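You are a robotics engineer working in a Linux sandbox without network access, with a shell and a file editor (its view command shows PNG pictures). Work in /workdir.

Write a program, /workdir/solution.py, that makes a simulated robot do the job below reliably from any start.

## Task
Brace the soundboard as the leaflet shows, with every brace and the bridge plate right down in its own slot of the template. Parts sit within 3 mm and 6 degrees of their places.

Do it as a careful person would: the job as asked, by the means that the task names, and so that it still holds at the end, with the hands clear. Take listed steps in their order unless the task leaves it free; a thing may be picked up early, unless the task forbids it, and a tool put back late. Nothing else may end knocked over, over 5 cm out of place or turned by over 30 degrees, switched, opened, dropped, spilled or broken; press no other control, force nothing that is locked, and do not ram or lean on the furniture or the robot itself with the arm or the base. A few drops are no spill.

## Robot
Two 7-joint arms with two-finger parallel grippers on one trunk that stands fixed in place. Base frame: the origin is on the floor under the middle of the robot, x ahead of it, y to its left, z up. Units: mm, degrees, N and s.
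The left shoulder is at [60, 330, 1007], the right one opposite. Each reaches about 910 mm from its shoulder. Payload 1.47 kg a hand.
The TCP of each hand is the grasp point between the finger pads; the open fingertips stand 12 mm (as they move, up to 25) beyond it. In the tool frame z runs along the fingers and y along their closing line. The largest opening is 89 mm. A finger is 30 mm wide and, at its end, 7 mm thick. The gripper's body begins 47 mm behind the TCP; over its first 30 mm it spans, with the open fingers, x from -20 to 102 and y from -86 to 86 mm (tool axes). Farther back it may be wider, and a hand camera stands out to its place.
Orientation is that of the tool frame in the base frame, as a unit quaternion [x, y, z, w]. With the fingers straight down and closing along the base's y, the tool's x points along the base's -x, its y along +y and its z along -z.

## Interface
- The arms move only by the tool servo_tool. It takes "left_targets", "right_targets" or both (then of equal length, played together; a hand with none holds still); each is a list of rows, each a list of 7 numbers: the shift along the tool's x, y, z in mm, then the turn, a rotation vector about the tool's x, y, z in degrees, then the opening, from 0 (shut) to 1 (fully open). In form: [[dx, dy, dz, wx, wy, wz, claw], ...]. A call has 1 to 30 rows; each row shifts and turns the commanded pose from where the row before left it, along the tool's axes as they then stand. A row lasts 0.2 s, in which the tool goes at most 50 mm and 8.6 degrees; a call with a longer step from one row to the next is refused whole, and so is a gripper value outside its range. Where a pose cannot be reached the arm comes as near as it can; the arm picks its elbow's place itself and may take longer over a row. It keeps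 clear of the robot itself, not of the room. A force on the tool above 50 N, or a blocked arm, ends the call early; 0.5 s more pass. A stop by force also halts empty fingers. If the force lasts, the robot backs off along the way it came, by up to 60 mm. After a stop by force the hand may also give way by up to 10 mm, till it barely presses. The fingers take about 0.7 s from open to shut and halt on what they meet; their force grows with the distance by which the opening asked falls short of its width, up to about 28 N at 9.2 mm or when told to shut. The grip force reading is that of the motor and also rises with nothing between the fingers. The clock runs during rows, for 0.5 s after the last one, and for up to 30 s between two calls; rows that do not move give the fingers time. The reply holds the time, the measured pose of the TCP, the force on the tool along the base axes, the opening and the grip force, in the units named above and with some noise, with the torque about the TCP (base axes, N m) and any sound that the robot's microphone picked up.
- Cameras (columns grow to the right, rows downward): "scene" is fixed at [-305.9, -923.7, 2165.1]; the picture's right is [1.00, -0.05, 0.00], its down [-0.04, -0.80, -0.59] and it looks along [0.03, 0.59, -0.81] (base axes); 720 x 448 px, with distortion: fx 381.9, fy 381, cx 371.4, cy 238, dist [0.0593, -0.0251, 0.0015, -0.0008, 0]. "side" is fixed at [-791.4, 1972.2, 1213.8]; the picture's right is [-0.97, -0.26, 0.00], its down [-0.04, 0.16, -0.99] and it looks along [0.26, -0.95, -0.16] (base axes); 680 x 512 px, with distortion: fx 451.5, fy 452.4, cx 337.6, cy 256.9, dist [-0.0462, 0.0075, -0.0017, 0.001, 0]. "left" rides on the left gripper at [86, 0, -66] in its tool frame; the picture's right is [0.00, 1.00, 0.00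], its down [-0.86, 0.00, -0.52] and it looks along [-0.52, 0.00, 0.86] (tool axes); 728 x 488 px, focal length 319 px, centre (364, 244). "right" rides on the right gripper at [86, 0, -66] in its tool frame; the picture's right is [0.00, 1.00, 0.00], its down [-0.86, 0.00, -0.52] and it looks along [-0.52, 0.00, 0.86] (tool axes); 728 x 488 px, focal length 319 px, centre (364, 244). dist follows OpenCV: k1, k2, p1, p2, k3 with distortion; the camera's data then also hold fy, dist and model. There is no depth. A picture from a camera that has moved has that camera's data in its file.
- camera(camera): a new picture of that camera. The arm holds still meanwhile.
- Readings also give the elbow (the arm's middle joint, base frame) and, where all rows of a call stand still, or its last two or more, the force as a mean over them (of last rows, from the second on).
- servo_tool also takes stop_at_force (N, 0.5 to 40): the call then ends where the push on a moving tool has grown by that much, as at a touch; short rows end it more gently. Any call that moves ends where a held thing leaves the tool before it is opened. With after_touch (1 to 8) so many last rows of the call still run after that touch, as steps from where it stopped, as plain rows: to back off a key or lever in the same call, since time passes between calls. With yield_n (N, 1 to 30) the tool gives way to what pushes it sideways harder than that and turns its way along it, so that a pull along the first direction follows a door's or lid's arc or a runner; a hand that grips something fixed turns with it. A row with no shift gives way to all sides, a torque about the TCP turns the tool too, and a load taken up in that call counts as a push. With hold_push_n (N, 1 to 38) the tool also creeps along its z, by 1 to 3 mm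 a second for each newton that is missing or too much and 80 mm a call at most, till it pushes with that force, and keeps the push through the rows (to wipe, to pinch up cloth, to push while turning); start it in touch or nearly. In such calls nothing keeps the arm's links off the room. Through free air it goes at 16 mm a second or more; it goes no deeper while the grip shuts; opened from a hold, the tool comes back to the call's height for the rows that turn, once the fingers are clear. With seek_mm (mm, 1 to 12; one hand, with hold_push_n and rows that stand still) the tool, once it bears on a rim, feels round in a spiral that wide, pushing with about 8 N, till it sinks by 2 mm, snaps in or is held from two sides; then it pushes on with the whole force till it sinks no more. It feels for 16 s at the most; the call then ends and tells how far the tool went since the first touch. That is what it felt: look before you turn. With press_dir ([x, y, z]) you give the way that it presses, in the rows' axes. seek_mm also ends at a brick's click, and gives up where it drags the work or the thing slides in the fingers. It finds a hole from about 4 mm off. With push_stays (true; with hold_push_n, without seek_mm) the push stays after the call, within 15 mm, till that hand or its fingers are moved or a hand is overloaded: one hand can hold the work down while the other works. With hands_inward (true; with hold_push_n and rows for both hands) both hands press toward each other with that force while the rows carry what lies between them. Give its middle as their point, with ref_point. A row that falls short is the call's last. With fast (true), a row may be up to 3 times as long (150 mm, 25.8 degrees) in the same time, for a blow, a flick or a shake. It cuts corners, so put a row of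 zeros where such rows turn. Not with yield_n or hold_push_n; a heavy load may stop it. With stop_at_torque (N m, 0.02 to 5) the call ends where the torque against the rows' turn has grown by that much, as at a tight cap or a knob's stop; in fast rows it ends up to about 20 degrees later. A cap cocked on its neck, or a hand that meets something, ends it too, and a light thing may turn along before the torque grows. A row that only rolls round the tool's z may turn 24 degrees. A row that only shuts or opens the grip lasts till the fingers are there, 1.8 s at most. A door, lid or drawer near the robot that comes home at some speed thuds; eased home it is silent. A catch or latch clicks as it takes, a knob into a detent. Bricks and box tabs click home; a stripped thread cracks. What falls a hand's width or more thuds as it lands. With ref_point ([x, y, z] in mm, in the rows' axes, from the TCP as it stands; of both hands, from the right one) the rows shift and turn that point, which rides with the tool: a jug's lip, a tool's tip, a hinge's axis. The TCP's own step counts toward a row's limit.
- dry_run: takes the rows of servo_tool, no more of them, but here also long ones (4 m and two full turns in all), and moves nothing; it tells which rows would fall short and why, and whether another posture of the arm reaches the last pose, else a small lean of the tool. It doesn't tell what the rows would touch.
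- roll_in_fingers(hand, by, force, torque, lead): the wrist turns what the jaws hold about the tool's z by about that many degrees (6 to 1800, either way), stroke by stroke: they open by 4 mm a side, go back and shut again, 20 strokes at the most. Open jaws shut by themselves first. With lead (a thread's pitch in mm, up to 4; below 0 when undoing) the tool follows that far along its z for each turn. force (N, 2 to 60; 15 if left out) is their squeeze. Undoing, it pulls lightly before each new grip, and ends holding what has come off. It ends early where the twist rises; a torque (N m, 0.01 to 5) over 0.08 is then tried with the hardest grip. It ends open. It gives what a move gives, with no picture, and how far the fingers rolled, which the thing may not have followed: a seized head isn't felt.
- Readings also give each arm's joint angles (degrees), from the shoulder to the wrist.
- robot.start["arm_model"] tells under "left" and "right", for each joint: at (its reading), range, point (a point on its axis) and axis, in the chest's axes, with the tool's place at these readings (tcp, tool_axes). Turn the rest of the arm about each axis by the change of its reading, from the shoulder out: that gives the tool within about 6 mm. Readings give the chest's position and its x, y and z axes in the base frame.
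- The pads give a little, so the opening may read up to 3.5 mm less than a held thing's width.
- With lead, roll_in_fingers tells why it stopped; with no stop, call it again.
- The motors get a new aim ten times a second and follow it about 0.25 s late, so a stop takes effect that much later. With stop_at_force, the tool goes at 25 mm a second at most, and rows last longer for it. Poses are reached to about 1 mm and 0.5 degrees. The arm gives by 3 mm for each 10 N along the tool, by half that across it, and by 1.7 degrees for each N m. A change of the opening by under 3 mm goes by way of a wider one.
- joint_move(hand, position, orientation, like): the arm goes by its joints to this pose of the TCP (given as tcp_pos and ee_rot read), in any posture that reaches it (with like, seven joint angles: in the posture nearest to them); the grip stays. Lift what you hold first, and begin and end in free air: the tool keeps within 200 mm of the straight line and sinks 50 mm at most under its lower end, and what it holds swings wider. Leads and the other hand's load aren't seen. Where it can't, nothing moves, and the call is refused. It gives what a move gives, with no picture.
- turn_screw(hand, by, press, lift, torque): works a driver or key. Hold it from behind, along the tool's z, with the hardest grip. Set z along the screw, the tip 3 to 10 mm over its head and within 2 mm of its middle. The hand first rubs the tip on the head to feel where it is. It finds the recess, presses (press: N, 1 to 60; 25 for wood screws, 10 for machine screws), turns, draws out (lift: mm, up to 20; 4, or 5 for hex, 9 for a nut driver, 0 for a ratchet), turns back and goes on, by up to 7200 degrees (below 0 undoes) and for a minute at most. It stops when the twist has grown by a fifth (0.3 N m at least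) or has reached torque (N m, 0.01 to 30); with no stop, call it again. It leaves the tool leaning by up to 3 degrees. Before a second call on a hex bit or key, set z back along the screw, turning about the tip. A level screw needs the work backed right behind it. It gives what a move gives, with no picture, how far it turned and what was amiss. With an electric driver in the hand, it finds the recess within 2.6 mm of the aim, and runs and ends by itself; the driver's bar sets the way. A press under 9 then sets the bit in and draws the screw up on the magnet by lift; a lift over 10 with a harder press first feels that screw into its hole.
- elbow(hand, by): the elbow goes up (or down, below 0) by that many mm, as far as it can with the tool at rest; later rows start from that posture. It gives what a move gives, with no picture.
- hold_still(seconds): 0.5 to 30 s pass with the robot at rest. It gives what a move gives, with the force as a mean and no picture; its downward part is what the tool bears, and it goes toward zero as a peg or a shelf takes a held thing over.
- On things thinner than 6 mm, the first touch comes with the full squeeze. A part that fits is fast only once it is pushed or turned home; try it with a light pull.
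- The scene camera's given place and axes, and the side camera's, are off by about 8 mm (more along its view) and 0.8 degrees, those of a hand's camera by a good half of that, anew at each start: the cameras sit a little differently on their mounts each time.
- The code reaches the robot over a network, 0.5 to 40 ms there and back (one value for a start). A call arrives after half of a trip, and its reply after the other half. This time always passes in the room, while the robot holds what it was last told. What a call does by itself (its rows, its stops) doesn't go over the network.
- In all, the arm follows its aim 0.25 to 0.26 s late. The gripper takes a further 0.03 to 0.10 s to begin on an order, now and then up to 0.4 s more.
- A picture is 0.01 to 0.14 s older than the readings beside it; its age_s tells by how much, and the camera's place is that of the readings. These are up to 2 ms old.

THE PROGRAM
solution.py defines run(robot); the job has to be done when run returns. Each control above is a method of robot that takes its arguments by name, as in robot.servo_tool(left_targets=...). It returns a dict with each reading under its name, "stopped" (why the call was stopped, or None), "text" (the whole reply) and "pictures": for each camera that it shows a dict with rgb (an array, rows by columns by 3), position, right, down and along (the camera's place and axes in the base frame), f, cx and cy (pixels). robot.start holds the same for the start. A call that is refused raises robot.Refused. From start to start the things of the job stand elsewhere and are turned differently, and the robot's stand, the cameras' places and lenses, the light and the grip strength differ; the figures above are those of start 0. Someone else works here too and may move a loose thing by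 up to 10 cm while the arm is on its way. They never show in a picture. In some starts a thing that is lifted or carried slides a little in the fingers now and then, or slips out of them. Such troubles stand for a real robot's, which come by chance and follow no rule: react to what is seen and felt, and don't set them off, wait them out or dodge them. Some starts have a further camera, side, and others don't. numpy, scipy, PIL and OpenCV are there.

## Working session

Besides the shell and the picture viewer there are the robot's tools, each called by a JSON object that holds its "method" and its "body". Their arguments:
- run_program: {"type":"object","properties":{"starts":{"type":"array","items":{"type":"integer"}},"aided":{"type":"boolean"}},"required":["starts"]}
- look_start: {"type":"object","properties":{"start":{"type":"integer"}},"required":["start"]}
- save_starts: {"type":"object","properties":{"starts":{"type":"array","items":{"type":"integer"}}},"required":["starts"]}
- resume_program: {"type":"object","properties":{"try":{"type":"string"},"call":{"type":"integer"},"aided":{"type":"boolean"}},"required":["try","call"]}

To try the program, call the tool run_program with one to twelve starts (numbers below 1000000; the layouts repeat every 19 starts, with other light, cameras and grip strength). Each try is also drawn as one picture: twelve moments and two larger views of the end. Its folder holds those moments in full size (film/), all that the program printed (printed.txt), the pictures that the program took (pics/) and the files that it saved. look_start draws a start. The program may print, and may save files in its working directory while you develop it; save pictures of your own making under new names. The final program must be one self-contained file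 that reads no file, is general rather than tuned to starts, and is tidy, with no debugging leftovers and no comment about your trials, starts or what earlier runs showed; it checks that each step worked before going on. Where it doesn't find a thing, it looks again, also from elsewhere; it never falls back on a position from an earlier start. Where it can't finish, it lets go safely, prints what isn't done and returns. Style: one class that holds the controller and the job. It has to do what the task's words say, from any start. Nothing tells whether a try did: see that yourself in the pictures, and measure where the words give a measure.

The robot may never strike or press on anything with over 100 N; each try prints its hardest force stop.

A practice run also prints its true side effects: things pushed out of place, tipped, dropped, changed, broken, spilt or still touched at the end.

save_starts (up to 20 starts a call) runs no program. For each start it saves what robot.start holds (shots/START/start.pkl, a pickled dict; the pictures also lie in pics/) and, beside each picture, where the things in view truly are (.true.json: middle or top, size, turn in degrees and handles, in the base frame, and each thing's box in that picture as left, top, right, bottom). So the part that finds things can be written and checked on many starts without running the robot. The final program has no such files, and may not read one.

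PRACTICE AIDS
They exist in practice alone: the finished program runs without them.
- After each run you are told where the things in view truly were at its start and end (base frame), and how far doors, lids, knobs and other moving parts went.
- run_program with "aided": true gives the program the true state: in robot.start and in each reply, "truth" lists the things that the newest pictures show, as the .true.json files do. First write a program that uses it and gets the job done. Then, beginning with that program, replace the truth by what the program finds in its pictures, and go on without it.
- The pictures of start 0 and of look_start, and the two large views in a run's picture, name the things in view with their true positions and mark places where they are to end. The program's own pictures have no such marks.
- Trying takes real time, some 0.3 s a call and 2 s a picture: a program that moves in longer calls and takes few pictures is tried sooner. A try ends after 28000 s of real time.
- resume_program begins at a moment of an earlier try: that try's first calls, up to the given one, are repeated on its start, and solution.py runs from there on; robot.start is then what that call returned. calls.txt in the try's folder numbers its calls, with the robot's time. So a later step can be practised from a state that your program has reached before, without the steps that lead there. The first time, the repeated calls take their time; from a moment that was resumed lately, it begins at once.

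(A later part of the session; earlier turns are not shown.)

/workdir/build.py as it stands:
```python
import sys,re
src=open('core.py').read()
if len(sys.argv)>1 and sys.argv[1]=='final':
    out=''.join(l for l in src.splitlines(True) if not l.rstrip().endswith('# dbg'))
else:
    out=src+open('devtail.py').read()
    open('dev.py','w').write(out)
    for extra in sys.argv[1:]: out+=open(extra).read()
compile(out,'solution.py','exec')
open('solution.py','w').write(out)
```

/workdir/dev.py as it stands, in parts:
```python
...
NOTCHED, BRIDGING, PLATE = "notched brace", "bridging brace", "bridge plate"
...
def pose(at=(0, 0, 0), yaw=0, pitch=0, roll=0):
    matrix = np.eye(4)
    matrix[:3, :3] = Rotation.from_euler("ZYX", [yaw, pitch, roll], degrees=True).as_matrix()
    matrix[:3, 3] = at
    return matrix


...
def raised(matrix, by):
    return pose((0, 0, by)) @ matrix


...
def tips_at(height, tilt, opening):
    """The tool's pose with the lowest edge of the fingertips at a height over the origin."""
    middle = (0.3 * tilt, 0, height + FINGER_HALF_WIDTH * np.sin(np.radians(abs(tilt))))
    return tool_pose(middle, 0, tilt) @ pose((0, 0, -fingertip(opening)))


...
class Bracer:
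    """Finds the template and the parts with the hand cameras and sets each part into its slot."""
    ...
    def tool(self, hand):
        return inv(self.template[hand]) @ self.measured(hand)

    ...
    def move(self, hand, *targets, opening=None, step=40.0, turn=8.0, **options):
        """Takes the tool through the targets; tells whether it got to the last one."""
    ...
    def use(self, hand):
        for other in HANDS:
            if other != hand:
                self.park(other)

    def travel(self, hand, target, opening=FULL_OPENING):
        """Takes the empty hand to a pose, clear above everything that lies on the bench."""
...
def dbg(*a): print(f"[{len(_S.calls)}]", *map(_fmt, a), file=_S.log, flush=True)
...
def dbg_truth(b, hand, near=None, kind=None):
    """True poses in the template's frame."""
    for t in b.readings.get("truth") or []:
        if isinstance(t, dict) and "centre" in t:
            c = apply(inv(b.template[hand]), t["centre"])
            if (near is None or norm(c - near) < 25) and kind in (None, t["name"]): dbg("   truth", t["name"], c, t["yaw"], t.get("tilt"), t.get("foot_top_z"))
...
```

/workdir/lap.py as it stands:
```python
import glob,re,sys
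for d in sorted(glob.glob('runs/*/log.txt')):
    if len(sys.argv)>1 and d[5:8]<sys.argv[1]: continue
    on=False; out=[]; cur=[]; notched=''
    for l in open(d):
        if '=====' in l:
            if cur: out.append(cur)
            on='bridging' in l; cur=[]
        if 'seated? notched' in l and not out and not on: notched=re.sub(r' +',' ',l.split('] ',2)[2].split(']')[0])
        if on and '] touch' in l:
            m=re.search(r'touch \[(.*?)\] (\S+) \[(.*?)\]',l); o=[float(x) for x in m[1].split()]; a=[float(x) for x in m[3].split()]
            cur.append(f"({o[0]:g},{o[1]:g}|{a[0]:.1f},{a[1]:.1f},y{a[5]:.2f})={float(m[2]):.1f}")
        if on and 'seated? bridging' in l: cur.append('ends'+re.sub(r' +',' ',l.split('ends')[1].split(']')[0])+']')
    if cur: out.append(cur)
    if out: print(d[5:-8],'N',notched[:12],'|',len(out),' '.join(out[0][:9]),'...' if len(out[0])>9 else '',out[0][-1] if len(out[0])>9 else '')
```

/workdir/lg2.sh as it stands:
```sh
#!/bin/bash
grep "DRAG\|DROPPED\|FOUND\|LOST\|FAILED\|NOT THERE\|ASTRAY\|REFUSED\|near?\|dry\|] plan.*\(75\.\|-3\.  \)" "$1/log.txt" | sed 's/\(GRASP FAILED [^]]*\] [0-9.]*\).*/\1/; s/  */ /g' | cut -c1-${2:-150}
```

```bash
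cd /workdir; for s in 1002 1003 1004 1005; do echo "== $s"; ./lg2.sh runs/019_start$s 170; grep -A1 TIPPED runs/019_start$s/log.txt | tail -1; done; python3 lap.py 019
```

```text
== 1002
[101] DROPPED TIPPED
[250] plan stub brace right cost 0.30 from [ 40.11 -391.6 -21. -25.38 0. 0. ] to [-162. -35. -3. -55. 0. 0.] grip [ 0. 0. 30.87 0. 0. 180. ]
[266] plan stub brace left cost 13.62 from [-162. -35. -3. -55. 0. 0.] to [125.68 72.52 0. -24.83 0. 0. ] grip [-14.39 0. 35.05 0. -30. 180. ]
[101]    truth notched brace [-26.14  25.94   7.41] -45.00 0 [761.0, 778.0]
== 1003
[103] DROPPED TIPPED
[247] LOST [ 0.21 -164.54 35.37]
[259] FOUND wide brace [ -0.54 -193.9 20.8 1.87 -0.06 -179.8 ] centre [ -0.53 -193.87 12.8 ] [250, 253, 256, 259]
[259] plan wide brace right cost 4.05 from [ -0.54 -193.87 20.8 1.87 -0.06 180. ] to [-150.07 80.41 75. 155. 0. 135. ] grip [-21. -0. -15.04 0. 0. 0. ]
[259] plan wide brace left cost 3.17 from [-150.07 80.41 75. 155. 0. 135. ] to [-183. -100. 3.5 90. 0. 90. ] grip [ 21. 19.49 8. -180. 0. -90. ]
[285] plan wide brace left cost 3.42 from [-183. -100. 3.5 90. 0. 90. ] to [-150.07 80.41 75. 0. 0. 45. ] grip [21. 19.49 8. 0. 0. 90. ]
[285] plan wide brace right cost 2.52 from [-150.07 80.41 75. 0. 0. 45. ] to [ 0. -163.16 0. 0. 0. 0. ] grip [-21. 0. 31.04 0. 0. 180. ]
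[103]    truth notched brace [-26.01  26.01   8.02] -45.00 0 [761.0, 778.0]
== 1004
[102] DROPPED TIPPED
[180] plan finger brace right cost 17.52 from [-159.53 -354.14 -21. -175.56 0. 0. ] to [ 90.6 21.47 0. -24.83 0. 0. ] grip [-25.26 -0. 34.3 180. 18. 180. ]
[248] plan stub brace right cost 0.51 from [ 50.12 -342.15 -21. -3.69 0. 0. ] to [-162. -35. -3. -55. 0. 0.] grip [ 0. 0. 30.87 0. 0. 180. ]
[264] plan stub brace left cost 5.10 from [-162. -35. -3. -55. 0. 0.] to [125.68 72.52 0. -24.83 0. 0. ] grip [ -1.55 0. 33.45 0. -12. 180. ]
[102]    truth notched brace [-26.91  26.03   7.76] -45.00 0 [761.0, 778.0]
== 1005
[85] plan bridging brace right cost 9.36 from [ 24.64 -275.84 -21. 0.33 0. 0. ] to [ 26.15 26.15 0. -135. 0. 0. ] grip [ 0. 0. 30.92 0. 0. 180. ]
[101] DROPPED TIPPED
[226] plan wide brace left cost 33.82 from [ 35.91 375.5 -21. 172.72 0. 0. ] to [ 0. -163.16 0. 180. 0. 0. ] grip [ 94.72 -0. 35.14 180. -35. 180. ]
[101]    truth notched brace [-25.95  25.98   8.02] -45.00 0 [761.0, 778.0]
019_start1002 N [-1.09 -0.36 | 1 (0,0|-0.3,0.3,y0.07)=0.2 ends [-0.27 -0.72]  
019_start1003 N [ 1.04 0.24  | 1 (0,0|-0.7,0.2,y-0.11)=-0.4 ends [-0.36 0.49]  
019_start1004 N [-0.4 -0.43  | 1 (0,0|-1.0,-0.0,y-0.14)=-0.2 ends [0.03 0.06]  
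019_start1005 N [ 0.5 0.11 0 | 1 (0,0|-0.4,0.0,y0.04)=-0.3 ends [-0.35 0.37]  
```

```bash
cd /workdir && cat > topple.py <<'E'


# ---------------- development only: tips the notched brace over to practise the repair ----------------
_fill = Bracer.fill
def _tipping_fill(self, kind, slot):
    code = int(self.robot.start["left_tcp_pos"][0] * 10)
    if kind == BRIDGING and not hasattr(self, "tipped"):
        self.tipped = True
        sign = 1 if code % 2 else -1
        at = pose((-26.15, 26.15, 0), -45); hand = "left"
        touch = at @ pose((0, -9 * sign - 6 * sign, 0)) @ tips_at(12, 0, 0)
        self.use(hand); self.travel(hand, raised(touch, 45), 0); self.move(hand, touch, step=8)
        self.move(hand, at @ pose((0, 6 * sign, 0)) @ tips_at(14, 0, 0), step=1.5, stop_at_force=15)
        self.move(hand, raised(self.tool(hand), 30), step=8)
        dbg("DROPPED TIPPED"); dbg_truth(self, hand, None, NOTCHED)
    return _fill(self, kind, slot)
Bracer.fill = _tipping_fill
E
python3 build.py topple.py
```

```text
(no output)
```

{"method": "run_program", "body": {"starts": [1006,1008,1010,1012], "aided": true}}

```text
start 1006: the program ran to its end; ended at 1450 s after 721 calls; force stops 0; side effects: none; picture: runs/020_start1006/film.png
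truly, at the start (base frame, mm): notched brace middle [666.0, 239.0, 748.0], turned -3.0 degrees; bridging brace middle [631.0, -379.0, 748.0], turned 3.0 degrees; wide brace middle [540.0, 275.0, 748.0], turned 0.0 degrees; long tone bar middle [723.0, 307.0, 748.0], turned -180.0 degrees; short tone bar middle [611.0, 414.0, 748.0], turned -175.0 degrees; finger brace middle [479.0, -441.0, 748.0], turned 15.0 degrees; stub brace middle [569.0, -419.0, 748.0], turned 7.0 degrees; stub brace middle [650.0, -415.0, 748.0], turned 0.0 degrees; finger brace middle [475.0, -486.0, 748.0], turned 178.0 degrees; stub brace middle [565.0, -455.0, 748.0], turned -9.0 degrees; stub brace middle [754.0, -417.0, 748.0], turned -176.0 degrees; bridge plate middle [505.0, -551.0, 755.0], turned -85.0 degrees; plate rest middle [505.0, -551.0, 747.0], turned -85.0 degrees
truly, at the end (base frame, mm): notched brace middle [594.0, -53.0, 769.0], turned -45.0 degrees; bridging brace middle [646.0, -53.0, 769.0], turned -135.0 degrees; wide brace middle [620.0, -243.0, 769.0], turned 0.0 degrees; long tone bar middle [613.0, 67.0, 769.0], turned 159.0 degrees; short tone bar middle [664.0, 99.0, 769.0], turned 159.0 degrees; finger brace middle [530.0, -59.0, 769.0], turned 25.0 degrees; stub brace middle [495.0, -7.0, 769.0], turned 25.0 degrees; stub brace middle [684.0, -199.0, 769.0], turned 90.0 degrees; finger brace middle [711.0, -59.0, 769.0], turned 155.0 degrees; stub brace middle [746.0, -7.0, 769.0], turned -25.0 degrees; stub brace middle [556.0, -199.0, 769.0], turned -90.0 degrees; bridge plate middle [620.0, -17.0, 762.0], turned -90.0 degrees; plate rest middle [505.0, -551.0, 747.0], turned -85.0 degrees
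All the parts are down in their slots.
cpu 688.3688178159999 calls 721

start 1008: the program ran to its end; ended at 1008 s after 584 calls; force stops 0; side effects: none; picture: runs/020_start1008/film.png
truly, at the start (base frame, mm): notched brace middle [589.0, 314.0, 748.0], turned -1.0 degrees; bridging brace middle [619.0, -262.0, 748.0], turned -1.0 degrees; wide brace middle [541.0, 371.0, 748.0], turned 2.0 degrees; long tone bar middle [637.0, 446.0, 748.0], turned -3.0 degrees; short tone bar middle [643.0, 555.0, 748.0], turned -145.0 degrees; finger brace middle [442.0, -327.0, 748.0], turned -10.0 degrees; stub brace middle [576.0, -301.0, 748.0], turned 5.0 degrees; stub brace middle [723.0, -296.0, 748.0], turned -6.0 degrees; finger brace middle [452.0, -360.0, 748.0], turned -4.0 degrees; stub brace middle [559.0, -353.0, 748.0], turned -12.0 degrees; stub brace middle [683.0, -394.0, 748.0], turned 5.0 degrees; bridge plate middle [525.0, -427.0, 755.0], turned -69.0 degrees; plate rest middle [525.0, -427.0, 747.0], turned -69.0 degrees
truly, at the end (base frame, mm): notched brace middle [594.0, 46.0, 769.0], turned -45.0 degrees; bridging brace middle [647.0, 46.0, 769.0], turned -135.0 degrees; wide brace middle [620.0, -143.0, 769.0], turned 0.0 degrees; long tone bar middle [613.0, 167.0, 769.0], turned -21.0 degrees; short tone bar middle [664.0, 199.0, 769.0], turned 159.0 degrees; finger brace middle [711.0, 42.0, 769.0], turned -25.0 degrees; stub brace middle [494.0, 93.0, 769.0], turned 25.0 degrees; stub brace middle [684.0, -99.0, 769.0], turned -90.0 degrees; finger brace middle [529.0, 41.0, 769.0], turned 25.0 degrees; stub brace middle [746.0, 92.0, 769.0], turned -25.0 degrees; stub brace middle [556.0, -99.0,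 769.0], turned 90.0 degrees; bridge plate middle [620.0, 83.0, 762.0], turned -90.0 degrees; plate rest middle [525.0, -427.0, 747.0], turned -69.0 degrees; clamp bar middle [770.0, -790.0, 748.0], turned -90.0 degrees
All the parts are down in their slots.
cpu 95.69014976599999 calls 584

start 1010: the program ran to its end; ended at 1176 s after 689 calls; force stops 0; side effects: none; picture: runs/020_start1010/film.png
truly, at the start (base frame, mm): notched brace middle [613.0, 335.0, 748.0], turned 4.0 degrees; bridging brace middle [701.0, -271.0, 748.0], turned -1.0 degrees; wide brace middle [548.0, 376.0, 748.0], turned -1.0 degrees; long tone bar middle [764.0, 436.0, 748.0], turned 14.0 degrees; short tone bar middle [607.0, 558.0, 748.0], turned -92.0 degrees; finger brace middle [438.0, -292.0, 748.0], turned -25.0 degrees; stub brace middle [560.0, -309.0, 748.0], turned -9.0 degrees; stub brace middle [647.0, -315.0, 748.0], turned 22.0 degrees; finger brace middle [476.0, -356.0, 748.0], turned 159.0 degrees; stub brace middle [565.0, -360.0, 748.0], turned 10.0 degrees; stub brace middle [675.0, -357.0, 748.0], turned 12.0 degrees; bridge plate middle [625.0, -454.0, 755.0], turned -71.0 degrees; plate rest middle [625.0, -454.0, 747.0], turned -71.0 degrees
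truly, at the end (base frame, mm): notched brace middle [594.0, 47.0, 769.0], turned -45.0 degrees; bridging brace middle [646.0, 46.0, 769.0], turned -135.0 degrees; wide brace middle [620.0, -143.0, 769.0], turned 0.0 degrees; long tone bar middle [612.0, 168.0, 769.0], turned -21.0 degrees; short tone bar middle [664.0, 199.0, 769.0], turned -21.0 degrees; finger brace middle [710.0, 41.0, 769.0], turned -25.0 degrees; stub brace middle [746.0, 92.0, 769.0], turned -25.0 degrees; stub brace middle [495.0, 92.0, 769.0], turned 25.0 degrees; finger brace middle [530.0, 41.0, 769.0], turned -155.0 degrees; stub brace middle [556.0, -99.0, 769.0], turned 90.0 degrees; stub brace middle [684.0, -99.0, 769.0], turned 90.0 degrees; bridge plate middle [620.0, 83.0, 762.0], turned -90.0 degrees; plate rest middle [625.0, -454.0, 747.0], turned -71.0 degrees; clamp bar middle [770.0, -790.0, 748.0], turned -90.0 degrees
All the parts are down in their slots.
cpu 228.32511257299998 calls 689

start 1012: the program ran to its end; ended at 900 s after 542 calls; force stops 0; side effects: none; picture: runs/020_start1012/film.png
truly, at the start (base frame, mm): notched brace middle [652.0, 219.0, 748.0], turned -176.0 degrees; bridging brace middle [710.0, -368.0, 748.0], turned 0.0 degrees; wide brace middle [598.0, 286.0, 748.0], turned -177.0 degrees; long tone bar middle [657.0, 357.0, 748.0], turned -8.0 degrees; short tone bar middle [596.0, 464.0, 748.0], turned 37.0 degrees; finger brace middle [505.0, -427.0, 748.0], turned -9.0 degrees; stub brace middle [631.0, -435.0, 748.0], turned -4.0 degrees; stub brace middle [776.0, -434.0, 748.0], turned -39.0 degrees; finger brace middle [493.0, -491.0, 748.0], turned -29.0 degrees; stub brace middle [576.0, -499.0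, 748.0], turned -14.0 degrees; stub brace middle [784.0, -485.0, 748.0], turned 13.0 degrees; bridge plate middle [701.0, -576.0, 755.0], turned -111.0 degrees
truly, at the end (base frame, mm): notched brace middle [644.0, -53.0, 769.0], turned -45.0 degrees; bridging brace middle [696.0, -53.0, 769.0], turned -135.0 degrees; wide brace middle [670.0, -243.0, 769.0], turned -180.0 degrees; long tone bar middle [663.0, 67.0, 769.0], turned -21.0 degrees; short tone bar middle [714.0, 100.0, 769.0], turned -21.0 degrees; finger brace middle [580.0, -59.0, 769.0], turned 25.0 degrees; stub brace middle [545.0, -7.0, 769.0], turned 25.0 degrees; stub brace middle [734.0, -199.0, 769.0], turned 90.0 degrees; finger brace middle [760.0, -59.0, 769.0], turned -25.0 degrees; stub brace middle [796.0, -7.0, 769.0], turned -25.0 degrees; stub brace middle [606.0, -199.0, 769.0], turned 90.0 degrees; bridge plate middle [670.0, -17.0, 762.0], turned -90.0 degrees; plate rest middle [701.0, -575.0, 747.0], turned -111.0 degrees
All the parts are down in their slots.
cpu 62.686556411 calls 542
```

```bash
cd /workdir; for s in 1006 1008 1010 1012; do echo "== $s"; grep "TIPPED\|truth notched\|FOUND\|LOST\|FAILED\|NOT THERE\|ASTRAY\|REFUSED\|near?\|DRAG\|] plan \(notched\|bridging\)" runs/020_start$s/log.txt | sed 's/\(GRASP FAILED [^]]*\] [0-9.]*\).*/\1/; s/  */ /g; s/grip.*//' | cut -c1-130; done
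```

```text
== 1006
[64] plan notched brace left cost 0.42 from [ 46.98 318.44 -21. -3.1 0. 0. ] to [-26.15 26.15 0. -45. 0. 0. ] 
[86] truth notched brace [-25.97 26.12 8.11] -45.00 0 [761.0, 778.0]
[90] DROPPED TIPPED
[90] truth notched brace [-27.98 24.13 8.11] -45.00 60 [760.0, 777.0]
[90] plan bridging brace right cost 11.49 from [ 11.77 -299.42 -21. 2.73 0. 0. ] to [ 26.15 26.15 0. -135. 0. 0. ] 
[120] near? [-1.14 0.75 5.46 0. -1.95 0.14] 1.00 376
[120] plan bridging brace right cost 0.00 from [ 27.49 26.43 5.46 -134.86 -1.95 0. ] to [ 26.15 26.15 0. -135. 0. 0. ] 
[149] near? [ 1.11 0.78 5.44 -0. -1.8 0.16] 1.00 369
[149] plan bridging brace right cost 0.00 from [ 25.92 24.81 5.44 -134.84 -1.8 0. ] to [ 26.15 26.15 0. -135. 0. 0. ] 
[178] near? [-0.1 1. 5.26 -0. -0.52 -0.22] 1.00 370
[197] truth notched brace [-27.98 24.13 8.11] -45.00 60 [761.0, 777.0]
[197] near? [ 4.52 -2.75 5.1 0. 0.13 -0.07] 0.44 157
[210] truth notched brace [-28. 23.99 8.1 ] -45.00 60 [761.0, 777.0]
[210] FOUND notched brace [-22.98 29.01 2.88 -44.99 -0.04 53.85] centre [-27.75 24.24 7.81] [201, 204, 207, 210]
[210] plan notched brace right cost 0.45 from [ 26.92 25.51 5.26 -135.22 -0.52 0. ] to [ -40. -192. 4.6 180. 0. 0. ] 
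[226] plan notched brace left cost 2.72 from [-21.85 30.15 7.81 -44.99 -0.04 90. ] to [-99.95 81.3 75. -25. 0. 45. ] 
[226] plan notched brace right cost 98.72 from [-99.95 81.3 75. -25. 0. 45. ] to [-26.15 26.15 0. -45. 0. 0. ] 
[235] GRASP FAILED [ 0.34 -0.46 -0.86 -0.1 0.25 -0.14] 26.30
[249] truth notched brace [-28. 23.99 8.1 ] -45.00 60 [760.0, 777.0]
[249] FOUND notched brace [-23.02 29.04 3.49 -44.99 -0.07 55.24] centre [-27.87 24.2 8.25] [240, 243, 246, 249]
[261] plan notched brace left cost 2.72 from [-21.97 30.1 8.25 -44.99 -0.07 90. ] to [-99.95 81.3 75. -25. 0. 45. ] 
[261] plan notched brace right cost 98.72 from [-99.95 81.3 75. -25. 0. 45. ] to [-26.15 26.15 0. -45. 0. 0. ] 
[270] GRASP FAILED [ 0.66 -1.34 -0.27 -0.04 0.08 0.13] 26.40
[285] truth notched brace [-28. 23.99 8.1 ] -45.00 61 [761.0, 777.0]
[285] FOUND notched brace [-22.53 29.07 2.94 -44.99 -0.1 56.26] centre [-27.45 24.17 7.58] [276, 279, 282, 285]
[285] plan notched brace left cost 5.60 from [-21.54 30.07 7.58 -44.99 -0.1 90. ] to [-99.95 81.3 75. -25. 0. 45. ] 
[285] plan notched brace right cost 98.72 from [-99.95 81.3 75. -25. 0. 45. ] to [-26.15 26.15 0. -45. 0. 0. ] 
[295] GRASP FAILED [ 0.31 0.71 -0.82 -0.23 -0.13 0.01] 26.20
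[309] truth notched brace [-28. 23.99 8.1 ] -45.00 60 [760.0, 777.0]
[309] FOUND notched brace [-22.69 29.24 3.02 -45.03 0.03 54.93] centre [-27.52 24.41 7.82] [300, 303, 306, 309]
[309] plan notched brace left cost 8.48 from [-21.61 30.31 7.82 -45.03 0.03 90. ] to [-99.95 81.3 75. -25. 0. 45. ] 
[309] plan notched brace right cost 98.72 from [-99.95 81.3 75. -25. 0. 45. ] to [-26.15 26.15 0. -45. 0. 0. ] 
[318] GRASP FAILED [-0.94 -0.65 -0.58 0.13 0.01 0.13] 27.30
[333] truth notched brace [-28. 23.99 8.1 ] -45.00 58 [760.0, 777.0]
[333] FOUND notched brace [-22.74 28.78 3.4 -45.04 0.04 58.98] centre [-27.8 23.72 7.7 ] [324, 327, 330, 333]
[345] plan notched brace right cost 3.62 from [-21.89 29.62 7.7 -45.04 0.04 90. ] to [ -99.95 81.3 75. -155. 0. 45. ] 
[345] plan notched brace left cost 104.90 from [ -99.95 81.3 75. -155. 0. 45. ] to [-26.15 26.15 0. -45. 0. 0. ] 
[354] GRASP FAILED [-0.26 0.32 -0.78 -0.1 -0.04 0.24] 26.00
[367] truth notched brace [-28. 23.99 8.1 ] -45.00 59 [760.0, 777.0]
[367] FOUND notched brace [-22.7 28.87 3.47 -45.01 0.1 56.98] centre [-27.65 23.91 8.02] [358, 361, 364, 367]
[367] plan notched brace right cost 3.62 from [-21.74 29.82 8.02 -45.01 0.1 90. ] to [ -99.95 81.3 75. -155. 0. 45. ] 
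[367] plan notched brace left cost 105.86 from [ -99.95 81.3 75. -155. 0. 45. ] to [-26.15 26.15 0. -45. 0. 0. ] 
[375] GRASP FAILED [-0.3 0.59 -0.55 0.05 -0.04 -0.1 ] 26.30
[388] truth notched brace [-27. 23.99 8.1 ] -45.00 61 [761.0, 777.0]
[388] FOUND notched brace [-22.18 29.32 4.2 -44.97 -0.01 63.37] centre [-27.45 24.04 7.94] [379, 382, 385, 388]
[388] plan notched brace left cost 11.60 from [-21.55 29.94 7.94 -44.97 -0.01 90. ] to [-99.95 81.3 75. -25. 0. 45. ] 
[388] plan notched brace right cost 98.72 from [-99.95 81.3 75. -25. 0. 45. ] to [-26.15 26.15 0. -45. 0. 0. ] 
[398] GRASP FAILED [ 1.97 -2.13 -5.75 -0.12 0.25 -0.02] 27.10
[412] truth notched brace [-26. 25.99 8.1 ] -45.00 0 [761.0, 778.0]
[412] FOUND notched brace [-25.55 25.74 -0.34 -44.84 0.03 0.4 ] centre [-25.59 25.69 8.01] [403, 406, 409, 412]
[424] plan notched brace left cost 0.00 from [-25.59 25.69 -0.34 -44.84 0.03 -0. ] to [-26.15 26.15 0. -45. 0. 0. ] 
[446] truth notched brace [-25.97 26.12 8.11] -45.00 0 [761.0, 778.0]
[446] plan bridging brace right cost 0.45 from [ -40. -192. 4.6 180. 0. 0. ] to [ 26.15 26.15 0. -135. 0. 0. ] 
== 1008
[64] plan notched brace left cost 0.44 from [-30.26 293.63 -21. -0.87 0. 0. ] to [-26.15 26.15 0. -45. 0. 0. ] 
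[85] truth notched brace [-25.95 27.01 7.45] -45.00 0 [761.0, 778.0]
[89] DROPPED TIPPED
[89] truth notched brace [-24.95 28.01 7.45] -45.00 60 [760.0, 777.0]
[89] plan bridging brace right cost 22.84 from [ -0.75 -281.99 -21. -1.1 0. 0. ] to [ 26.15 26.15 0. -135. 0. 0. ] 
[122] near? [-0.77 0.02 5.46 0. -1.69 -0.33] 1.00 374
[122] plan bridging brace left cost 0.00 from [ 26.71 26.68 5.46 -135.33 -1.69 0. ] to [ 26.15 26.15 0. -135. 0. 0. ] 
[152] near? [ 0.38 0.69 5.11 -0. -1.77 0.04] 1.00 369
[152] plan bridging brace left cost 0.00 from [ 26.37 25.39 5.11 -134.96 -1.77 0. ] to [ 26.15 26.15 0. -135. 0. 0. ] 
[182] near? [-1.09 0.24 4.92 0. -2.16 -0.11] 1.00 374
[200] truth notched brace [-23.95 27.01 8.45] -45.00 46 [760.0, 779.0]
[200] near? [3.55 2.93 4.54 0. 0.07 0.02] 0.63 229
[212] truth notched brace [-23.95 27.01 8.45] -45.00 46 [760.0, 779.0]
[212] FOUND notched brace [-28.36 23.22 2.28 -44.97 -0.01 -44.41] centre [-24.23 27.36 8.25] [203, 206, 209, 212]
[212] plan notched brace left cost 0.45 from [ 27.09 26.76 4.92 -135.11 -2.16 0. ] to [-40. 215. 4.6 180. 0. 0. ] 
[227] plan notched brace left cost 0.00 from [-24.23 27.36 -0.1 -44.97 -0.01 -0. ] to [-26.15 26.15 0. -45. 0. 0. ] 
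[235] GRASP FAILED [-0.47 -1.48 -5.83 -0.02 0.27 0.11] 18.30
[248] truth notched brace [-25.95 26.01 7.45] -45.00 0 [761.0, 778.0]
[248] FOUND notched brace [-25.95 25.69 0.09 -45.02 0.03 -0. ] centre [-25.95 25.68 8.44] [239, 242, 245, 248]
[260] plan notched brace right cost 0.00 from [-25.95 25.69 0.09 -45.02 0.03 0. ] to [-26.15 26.15 0. -45. 0. 0. ] 
[283] truth notched brace [-25.97 26.09 8.16] -45.00 0 [761.0, 778.0]
[283] plan bridging brace left cost 0.45 from [-40. 215. 4.6 180. 0. 0. ] to [ 26.15 26.15 0. -135. 0. 0. ] 
== 1010
[64] plan notched brace left cost 0.49 from [ -6.66 315.17 -21. 3.8 0. 0. ] to [-26.15 26.15 0. -45. 0. 0. ] 
[85] truth notched brace [-25.88 26.07 7.63] -45.00 0 [761.0, 778.0]
[89] DROPPED TIPPED
[89] truth notched brace [-27.88 24.07 7.63] -45.00 59 [760.0, 777.0]
[89] plan bridging brace right cost 22.65 from [ 80.08 -290.99 -21. -0.66 0. 0. ] to [ 26.15 26.15 0. -135. 0. 0. ] 
[120] near? [-1.89 0.37 5.18 0. -1.94 0.11] 0.99 374
[120] plan bridging brace left cost 0.00 from [ 27.75 27.23 5.18 -134.89 -1.94 0. ] to [ 26.15 26.15 0. -135. 0. 0. ] 
[156] near? [ 1.23 0.87 5.26 0. -1.8 0.11] 0.99 369
[156] plan bridging brace left cost 0.00 from [ 25.89 24.66 5.26 -134.89 -1.8 0. ] to [ 26.15 26.15 0. -135. 0. 0. ] 
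[186] near? [-0.53 0.61 5.38 0. -0.85 -0.19] 0.99 367
[204] truth notched brace [-26.88 24.07 8.63] -45.00 46 [760.0, 779.0]
[204] near? [ 5.23 -2.6 5.05 0. 0.29 -0.16] 0.48 175
[216] truth notched brace [-26.88 24.07 8.63] -45.00 46 [760.0, 779.0]
[216] FOUND notched brace [-22.8 28.65 2.72 -45.05 -0.02 46.41] centre [-27.08 24.38 8.47] [207, 210, 213, 216]
[216] plan notched brace left cost 0.45 from [ 26.96 26.09 5.38 -135.19 -0.85 0. ] to [-40. 215. 4.6 180. 0. 0. ] 
[231] plan notched brace left cost 2.72 from [-21.17 30.28 8.47 -45.05 -0.02 90. ] to [-99.88 -19.22 75. -25. 0. 45. ] 
[231] plan notched brace right cost 98.72 from [-99.88 -19.22 75. -25. 0. 45. ] to [-26.15 26.15 0. -45. 0. 0. ] 
[239] GRASP FAILED [-0.11 0.37 0.52 0.08 -0.12 -0.22] 26.10
[252] truth notched brace [-27.88 24.07 7.63] -45.00 56 [760.0, 777.0]
[252] FOUND notched brace [-23.16 28.89 3.45 -45.03 0.1 57.35] centre [-28.13 23.92 7.96] [243, 246, 249, 252]
[264] plan notched brace left cost 2.72 from [-22.23 29.82 7.96 -45.03 0.1 90. ] to [-99.88 -19.22 75. -25. 0. 45. ] 
[264] plan notched brace right cost 98.72 from [-99.88 -19.22 75. -25. 0. 45. ] to [-26.15 26.15 0. -45. 0. 0. ] 
[273] GRASP FAILED [ 0.46 1.17 -0.05 -0.02 0.07 0.08] 26.70
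[286] truth notched brace [-26.88 26.07 7.63] -45.00 0 [761.0, 778.0]
[286] FOUND notched brace [-26.64 25.92 -0.31 -45.02 0.01 -0.21] centre [-26.62 25.94 8.04] [277, 280, 283, 286]
[286] plan notched brace left cost 0.00 from [-26.62 25.94 -0.31 -45.02 0.01 0. ] to [-26.15 26.15 0. -45. 0. 0. ] 
[307] truth notched brace [-25.88 27.07 7.63] -45.00 0 [761.0, 778.0]
[307] plan bridging brace left cost 0.45 from [-40. 215. 4.6 180. 0. 0. ] to [ 26.15 26.15 0. -135. 0. 0. ] 
[336] near? [-1.56 0.51 7.48 0. -1.04 -0.14] 0.99 364
[336] plan bridging brace left cost 0.00 from [ 27.61 26.89 7.48 -135.14 -1.04 0. ] to [ 26.15 26.15 0. -135. 0. 0. ] 
[617] near? [-0.45 -0.14 0.73 0. -0.69 -0.03] 0.91 246
[640] near? [ 0.54 -0.56 1.69 0. -0.96 0.05] 0.99 268
== 1012
[63] plan notched brace left cost 18.16 from [ -18.11 298.53 -21. -176.34 0. 0. ] to [-26.15 26.15 0. -45. 0. 0. ] 
[86] truth notched brace [-26.04 25.97 7.89] -45.00 0 [761.0, 778.0]
[90] DROPPED TIPPED
[90] truth notched brace [-33.04 19.96 8.89] -45.00 90 [766.0, 775.0]
[90] plan bridging brace right cost 12.98 from [ 39.83 -288.68 -21. 0.18 0. 0. ] to [ 26.15 26.15 0. -135. 0. 0. ] 
[130] near? [ 1.56 0.95 4.06 0. -1.34 0.23] 1.00 371
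[130] plan bridging brace right cost 2.40 from [ 25.72 24.37 4.06 -134.77 -1.34 0. ] to [ 26.15 26.15 0. -135. 0. 0. ] 
[159] near? [ 1.04 0.81 5.78 -0. -1.88 0.18] 0.99 369
[159] plan bridging brace right cost 2.40 from [ 25.99 24.84 5.78 -134.82 -1.88 0. ] to [ 26.15 26.15 0. -135. 0. 0. ] 
[188] near? [-0.57 0.81 6.59 -0. -0.78 -0.04] 1.00 369
[207] truth notched brace [-28.04 23.97 8.89] -45.00 45 [760.0, 779.0]
[207] near? [ 5.15 -3.58 5.53 -0. 0.17 -0.19] 0.48 173
[220] truth notched brace [-27.84 24.05 8.91] -45.00 45 [760.0, 779.0]
[220] FOUND notched brace [-23.95 27.95 3.03 -45.12 0.04 43.34] centre [-28.01 23.9 9.11] [211, 214, 217, 220]
[220] plan notched brace right cost 2.85 from [ 27.13 25.98 6.59 -135.04 -0.78 0. ] to [ -40. -192. 4.6 180. 0. 0. ] 
[235] plan notched brace right cost 0.00 from [-28.02 23.9 0.76 -45.12 0.04 -0. ] to [-26.15 26.15 0. -45. 0. 0. ] 
[257] truth notched brace [-25.84 26.05 7.92] -45.00 0 [761.0, 778.0]
[257] plan bridging brace right cost 2.85 from [ -40. -192. 4.6 180. 0. 0. ] to [ 26.15 26.15 0. -135. 0. 0. ] 
```

```bash
cd /workdir && ls && wc -l core.py && cat build.py && sed -n 1,330p core.py
```

```text
b0.txt
b1.txt
ba0.npy
ba0.py
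ba1.npy
ba1.py
bench.py
boards.pkl
build.py
cams.pkl
cams2.pkl
cases
col0.py
core.py
core_v1.py
core_v2.py
core_v3.py
core_v4.py
core_v5.py
dev.py
devtail.py
e1.py
e10.py
e11.py
e12.py
e13.py
e2.py
e3.py
e4.py
e5.py
e6.py
e7.py
e8.py
e9.py
ed.py
er0.py
fits
gains0.pkl
gains1.pkl
geo.py
harvest.py
jh.py
kin.py
lap.py
lg.sh
lg2.sh
lib0.py
meas0.py
meas1.py
meas2.py
mont.py
mv.py
pics
pics.py
plan_test.py
reach0.py
replay.py
resume.py
runs
shots
snap.py
solution.py
start0
states
stress.py
sv.py
t0.py
t1.py
t10.py
t11.py
t12.py
t13.py
t14.py
t15.py
t16.py
t17.py
t18.py
t2.py
t3.py
t4.py
t5.py
t6.py
t7.py
t8.py
t9.py
th.py
topple.py
v
vis.py
x1.py
x2.py
1312 core.py
import sys,re
src=open('core.py').read()
if len(sys.argv)>1 and sys.argv[1]=='final':
    out=''.join(l for l in src.splitlines(True) if not l.rstrip().endswith('# dbg'))
else:
    out=src+open('devtail.py').read()
    open('dev.py','w').write(out)
    for extra in sys.argv[1:]: out+=open(extra).read()
compile(out,'solution.py','exec')
open('solution.py','w').write(out)
"""Braces a guitar soundboard in the order of the leaflet.

Poses are 4x4 matrices in the template's frame: its origin is where the two long slots cross, on
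the slots' floor, x points away from the robot and z up. A part's frame lies in the middle of its
underside, with x along it. Lengths are in mm, angles in degrees.
"""
import collections
import functools
import itertools
import re
from types import SimpleNamespace as Record

import cv2
import numpy as np
from numpy.linalg import inv, norm
from scipy.optimize import least_squares
from scipy.spatial.transform import Rotation

NOTCHED, BRIDGING, PLATE = "notched brace", "bridging brace", "bridge plate"
X_BRACES = (NOTCHED, BRIDGING)
# Length, width, height, length of the tapers and height of the ends.
SIZES = {
    NOTCHED: (356, 9, 16.7, 30, 9.8),
    BRIDGING: (356, 9, 16.7, 30, 9.8),
    PLATE: (132, 40, 3, 40, 0),
    "long tone bar": (205, 8, 16, 12.3, 8.6),
    "short tone bar": (160, 8, 16, 12.3, 8.6),
    "finger brace": (74, 8, 16, 10.3, 8.8),
    "wide brace": (230, 13, 16, 12.5, 9.2),
    "stub brace": (50, 8, 16, 7, 8.9),
}
NOTCH_AT, NOTCH_WIDTH = 37.0, 10.0
# The template's slots in the leaflet's order: part, x, y, yaw.
SLOTS = [
    (NOTCHED, -26.15, 26.15, -45),
    (BRIDGING, 26.15, 26.15, -135),
    (PLATE, 0, 63, 0),
    ("long tone bar", -7.36, 147.59, 158.55),
    ("short tone bar", 43.47, 179.25, 158.55),
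    ("finger brace", 90.6, 21.47, 155.17),
    ("finger brace", -90.6, 21.47, -155.17),
    ("wide brace", 0, -163.16, 0),
    ("stub brace", 125.68, 72.52, 155.17),
    ("stub brace", -125.68, 72.52, -155.17),
    ("stub brace", 64.05, -119.1, 90),
    ("stub brace", -64.05, -119.1, 90),
]
# Heights above the slots' floor.
BENCH, REST, BOARD, SLOT_WALL, TEMPLATE = -21.0, -7.0, -3.0, 3.25, 4.6
BOARD_X, BOARD_Y = (-196, 196), (-249, 268.5)
HALF_OUTLINE = np.array([(79, -227), (117, -206), (134, -172), (134, -138), (111, -65), (110, -39), (124, -1),
                         (161, 49), (181, 103), (180, 145), (156, 195), (112, 225), (73, 240), (30, 246)])
SOUNDHOLE_Y, SOUNDHOLE_RADIUS = -88, 52
LEAFLET_X, LEAFLET_HALF_WIDTH = 215, 260
# Colours are balanced so that the template has this brown; the plate's purple then exceeds this level.
TEMPLATE_BROWN, PLATE_PURPLE = np.array([1.27, 1, 0.79]), 0.08
# Shifts along and across a slot at which a part that stays high is tried again.
ALONG = [(sign * shift, 0) for shift in (0.8, 1.6, 2.6, 3.6) for sign in (-1, 1)]
ACROSS = [(0, sign * shift) for shift in (0.7, 1.4) for sign in (-1, 1)]
# A search starts its fits this far above the height that the colours suggest, and seeks edges this far around.
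FIT_STARTS = [(-2, 6), (0.5, 3), (5, 4)]
MAX_TRIES = 12
CARRY_HEIGHT, HANDOVER_HEIGHT, SWING_HEIGHT = 36, 75, 135
# How far the fingertips reach below the plate, and how much wider than a part they open to take it and to let it go.
PLATE_OVERREACH, GRASP_GAP, RELEASE_GAP = 3.5, 10, 7

HANDS = {"left": 1, "right": -1}
FULL_OPENING = 89.0
FINGER_HALF_WIDTH, FINGER_THICKNESS = 15.0, 7.0
WRIST_TO_TCP, WRIST_OFFSET, MIN_STRETCH, MAX_STRETCH = 247.0, 76.0, 300.0, 638.0
CAMERA_MOUNT = np.array([[0, -0.8563, -0.5165, 86], [1, 0, 0, 0], [0, -0.5165, 0.8563, -66], [0, 0, 0, 1]])


def pose(at=(0, 0, 0), yaw=0, pitch=0, roll=0):
    matrix = np.eye(4)
    matrix[:3, :3] = Rotation.from_euler("ZYX", [yaw, pitch, roll], degrees=True).as_matrix()
    matrix[:3, 3] = at
    return matrix


def twist(vector):
    """The pose for a shift followed by a rotation vector."""
    matrix = np.eye(4)
    matrix[:3, :3] = cv2.Rodrigues(np.radians(np.asarray(vector[3:], float)))[0]
    matrix[:3, 3] = vector[:3]
    return matrix


def untwist(matrix):
    return np.r_[matrix[:3, 3], Rotation.from_matrix(matrix[:3, :3]).as_rotvec(degrees=True)]


def apply(matrix, points):
    return np.asarray(points, float) @ matrix[:3, :3].T + matrix[:3, 3]


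def raised(matrix, by):
    return pose((0, 0, by)) @ matrix


def at_least(matrix, height):
    return raised(matrix, max(0, height - matrix[2, 3]))


def wrap(angle):
    return (angle + 180) % 360 - 180


def bearing(vector):
    return np.degrees(np.arctan2(vector[1], vector[0]))


def tool_pose(at, heading, tilt=0):
    """Fingers down with the camera toward the heading; a positive tilt lifts the camera's side."""
    return pose(at, heading, -tilt, 180)


def heading_of(tool):
    return wrap(bearing(tool[:2, 1]) + 90)


def fingertip(opening):
    """How far the fingertips stand beyond the TCP."""
    return np.sqrt(55 ** 2 - (opening - 18) ** 2 / 4) - 30


def tips_at(height, tilt, opening):
    """The tool's pose with the lowest edge of the fingertips at a height over the origin."""
    middle = (0.3 * tilt, 0, height + FINGER_HALF_WIDTH * np.sin(np.radians(abs(tilt))))
    return tool_pose(middle, 0, tilt) @ pose((0, 0, -fingertip(opening)))


def project(view, points):
    """Pixels of points given in the camera's frame."""
    return view.centre + view.f * points[..., :2] / np.maximum(points[..., 2:], 1)


def sample(image, pixels, outside=0.0):
    pixels = pixels.astype(np.float32)
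    return cv2.remap(image, pixels[..., 0], pixels[..., 1], cv2.INTER_LINEAR, borderValue=outside)


def grid(xs, ys, z):
    x, y = np.meshgrid(xs, ys)
    return np.stack([x, y, np.full(x.shape, float(z))], -1)


def plan_outline(kind, margin=0.0):
    """A part's outline from above, counterclockwise."""
    length, width, _, taper, _ = SIZES[kind]
    x, y = length / 2 + margin, width / 2 + margin
    if kind == PLATE:
        return np.array([(taper - x + 0.6 * margin, -y), (x - taper - 0.6 * margin, -y),
                         (x + 1.4 * margin, y), (-x - 1.4 * margin, y)])
    return np.array([(-x, -y), (x, -y), (x, y), (-x, y)])


def draw_outline(image, kind, at, margin, value):
    """Fills a part's outline in a plan with 2 mm to the pixel and the origin in its middle."""
    ring = apply(at, np.c_[plan_outline(kind, margin), np.zeros(4)])[:, :2]
    cv2.fillPoly(image, [np.int32((ring / 2 + np.array(image.shape[::-1]) // 2) * 16)], value, shift=4)


def roll_of(at):
    return np.degrees(np.arctan2(at[2, 1], at[2, 2]))


def quarter_turns(at):
    """By how many quarter turns about its length a part is off upright."""
    return round(roll_of(at) / 90) % 4


def squared(kind, at):
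    """A brace's pose once upright fingers have squeezed it: rolled about its middle till a face is level."""
    middle = pose((0, 0, SIZES[kind][2] / 2))
    return at if kind == PLATE else at @ middle @ pose(roll=90 * quarter_turns(at) - roll_of(at)) @ inv(middle)


def underside(kind, quarters):
    """The frame of the face that a part lies on after so many quarter turns, and its width and height then."""
    width, height = SIZES[kind][1:3]
    across, tall = (height, width) if quarters % 2 else (width, height)
    return pose((0, 0, height / 2), roll=-90 * quarters) @ pose((0, 0, -tall / 2)), across, tall


def distance_to(part, points):
    """How far points are from a part's bounding box."""
    size = np.array(SIZES[part.kind][:3])
    return norm(np.maximum(np.abs(apply(inv(part.pose), points) - (0, 0, size[2] / 2)) - size / 2, 0), axis=-1)


def distance_to_board(points):
    points, (low, high) = np.asarray(points)[..., :2], np.array([BOARD_X, BOARD_Y]).T
    return norm(points - np.clip(points, low, high), axis=-1)


def on_board(points):
    return distance_to_board(points) == 0


def in_air(at):
    return at[2, 3] > HANDOVER_HEIGHT - 15


@functools.lru_cache(None)
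def template_distances():
    """The distance from the template in a plan with 1 mm to the pixel and the origin at 300, 300."""
    free = np.ones((601, 601), np.uint8)
    cv2.fillPoly(free, [np.int32(np.r_[HALF_OUTLINE, HALF_OUTLINE[::-1] * (-1, 1)] + 300)], 0)
    cv2.circle(free, (300, 300 + SOUNDHOLE_Y), SOUNDHOLE_RADIUS, 1, -1)
    return cv2.distanceTransform(free, cv2.DIST_L2, 5)


def distance_to_steps(points):
    """How far points are from the edge of the board or the template that rises above them."""
    template = sample(template_distances(), points[None, :, :2] + 300, 100)[0]
    return np.select([points[:, 2] < BOARD - 1.5, points[:, 2] < TEMPLATE - 1.5],
                     [distance_to_board(points), template], np.inf)


def spread(start, end, spacing, inset):
    length = norm(end - start)
    inset = min(inset, length / 3)
    steps = np.linspace(inset, length - inset, int(np.clip(length / spacing, 3, 100))) / length
    return start + steps[:, None] * (end - start)


@functools.lru_cache(None)
def solid_edges(kind):
    """Points on a part's edges, the edges' directions and the normals of the two faces at each."""
    length, width, height, taper, end = SIZES[kind]
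    if kind == PLATE:
        ring, depth = np.c_[plan_outline(kind), np.zeros(4)], np.array([0.0, 0, height])
    else:
        x = length / 2
        profile = [(-x, 0), (x, 0), (x, end), (x - taper, height), (taper - x, height), (-x, end)]
        ring, depth = np.array([(u, width / 2, h) for u, h in profile]), np.array([0.0, -width, 0])
    cap, following = depth / norm(depth), np.roll(ring, -1, 0)
    sides = np.cross(following - ring, cap)
    sides /= norm(sides, axis=1, keepdims=True)
    rows = []
    for a, b, side, before in zip(ring, following, sides, np.roll(sides, 1, 0)):
        for start, stop, faces in ((a, b, (side, -cap)), (a + depth, b + depth, (side, cap)),
                                   (a, a + depth, (side, before))):
            rows += [(p, (stop - start) / norm(stop - start), *faces) for p in spread(start, stop, 3, 2)]
    return np.array(rows).transpose(1, 0, 2)


def outline_edges(kind, eye, up):
    """A part's outline as seen from eye: points, directions along and directions outward."""
    points, along, first, second = solid_edges(kind)
    keep = (((eye - points) * first).sum(1) > 0) != (((eye - points) * second).sum(1) > 0)
    return points[keep], along[keep], (first + second)[keep]


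def top_edges(kind, eye, up):
    """The rims of a part's upward faces, which are lit best."""
    points, along, first, second = solid_edges(kind)
    swap = (second @ up > first @ up)[:, None]
    upper, lower = np.where(swap, second, first), np.where(swap, first, second)
    sight = (eye - points) / norm(eye - points, axis=1, keepdims=True)
    keep = (upper @ up > 0.6) & ((upper - lower) @ up > 0.5) & ((sight * upper).sum(1) > 0.25)
    outward = lower - upper * (lower * upper).sum(1, keepdims=True)
    return points[keep], along[keep], outward[keep]


@functools.lru_cache(None)
def slot_rims():
    rows = []
    for kind, x, y, yaw in SLOTS:
        ring = apply(pose((x, y, 0), yaw), np.c_[plan_outline(kind, 0.5), np.zeros(4)])
        for a, b in zip(ring, np.roll(ring, -1, 0)):
            along = (b - a) / norm(b - a)
            rows += [(p, along, np.cross(along, (0, 0, 1))) for p in spread(a, b, 5, 4) if norm(p) > 16]
    return np.array(rows).transpose(1, 0, 2)


def slot_edges(eye, up):
    """Where the slots' floor ends for the eye: under a near wall's top, at a far wall's foot."""
    points, along, outward = slot_rims()
    slant = ((eye - points) * outward).sum(1) / eye[2]
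    points = points + np.outer(slant > 0, (0, 0, SLOT_WALL))
    keep = (slant < 0.9) & (slant > -1.2)
    return points[keep], along[keep], outward[keep]


def probes(kind, height):
    """The shifts to try for a brace that stays at a height.

    Once the bridging brace straddles the notched one, a shift along its length would tip that over.
    """
    if kind == BRIDGING:
        return ALONG if height > 12 else ACROSS * 2
    return sorted(ALONG + ACROSS, key=norm)


def cues_for(kind, at):
    """The edges by which a part is recognised, each with the signal that falls off across them."""
    outline, top = functools.partial(outline_edges, kind), functools.partial(top_edges, kind)
    ends = apply(at, [(SIZES[kind][0] * share, 0, 0) for share in (-0.5, 0, 0.5)])
    return [(outline, "purple") if kind == PLATE else (top, "pale")] + [(outline, "warm")] * (not on_board(ends).any())


def trace(view, image, to_camera, edges, reach):
    """Seeks across each model edge, within reach mm, the place where the image falls off most."""
    points, along, outward = edges
    local = apply(to_camera, points)
    pixels = project(view, local)
    seen = (local[:, 2] > 25) & (sample(view.clear, pixels[None])[0] > 0.99) if len(points) else []
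    if not np.any(seen):
        return None
    points, pixels, scale = points[seen], pixels[seen], view.f / local[seen, 2]
    tangent = project(view, apply(to_camera, points + along[seen])) - pixels
    tangent /= norm(tangent, axis=1, keepdims=True) + 1e-9
    normal = tangent[:, ::-1] * (1, -1)
    away = project(view, apply(to_camera, points + outward[seen])) - pixels
    normal *= np.sign((normal * away).sum(1, keepdims=True))
    span = np.maximum(reach * scale, 1.8)
    offsets = span[:, None] * np.linspace(-1, 1, 33)
    line = pixels[:, None] + offsets[..., None] * normal[:, None]
    fall = sum(sample(image, line + (k * tangent - normal)[:, None])
               - sample(image, line + (k * tangent + normal)[:, None]) for k in (-1, 0, 1)) / 3
    peak, rows = fall.argmax(1), np.arange(len(fall))
    found = (peak > 0) & (peak < 32) & (fall.max(1) > 0.04)
    peak = np.clip(peak, 1, 31)
    a, b, c = (fall[rows, peak + k] for k in (-1, 0, 1))
    offset = offsets[rows, peak] + span / 32 * np.clip((a - c) / np.minimum(a - 2 * b + c, -1e-6), -1, 1)
    return Record(view=view, points=points, normal=normal, scale=scale, found=found, offset=offset,
                  pixels=pixels + offset[:, None] * normal)
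```

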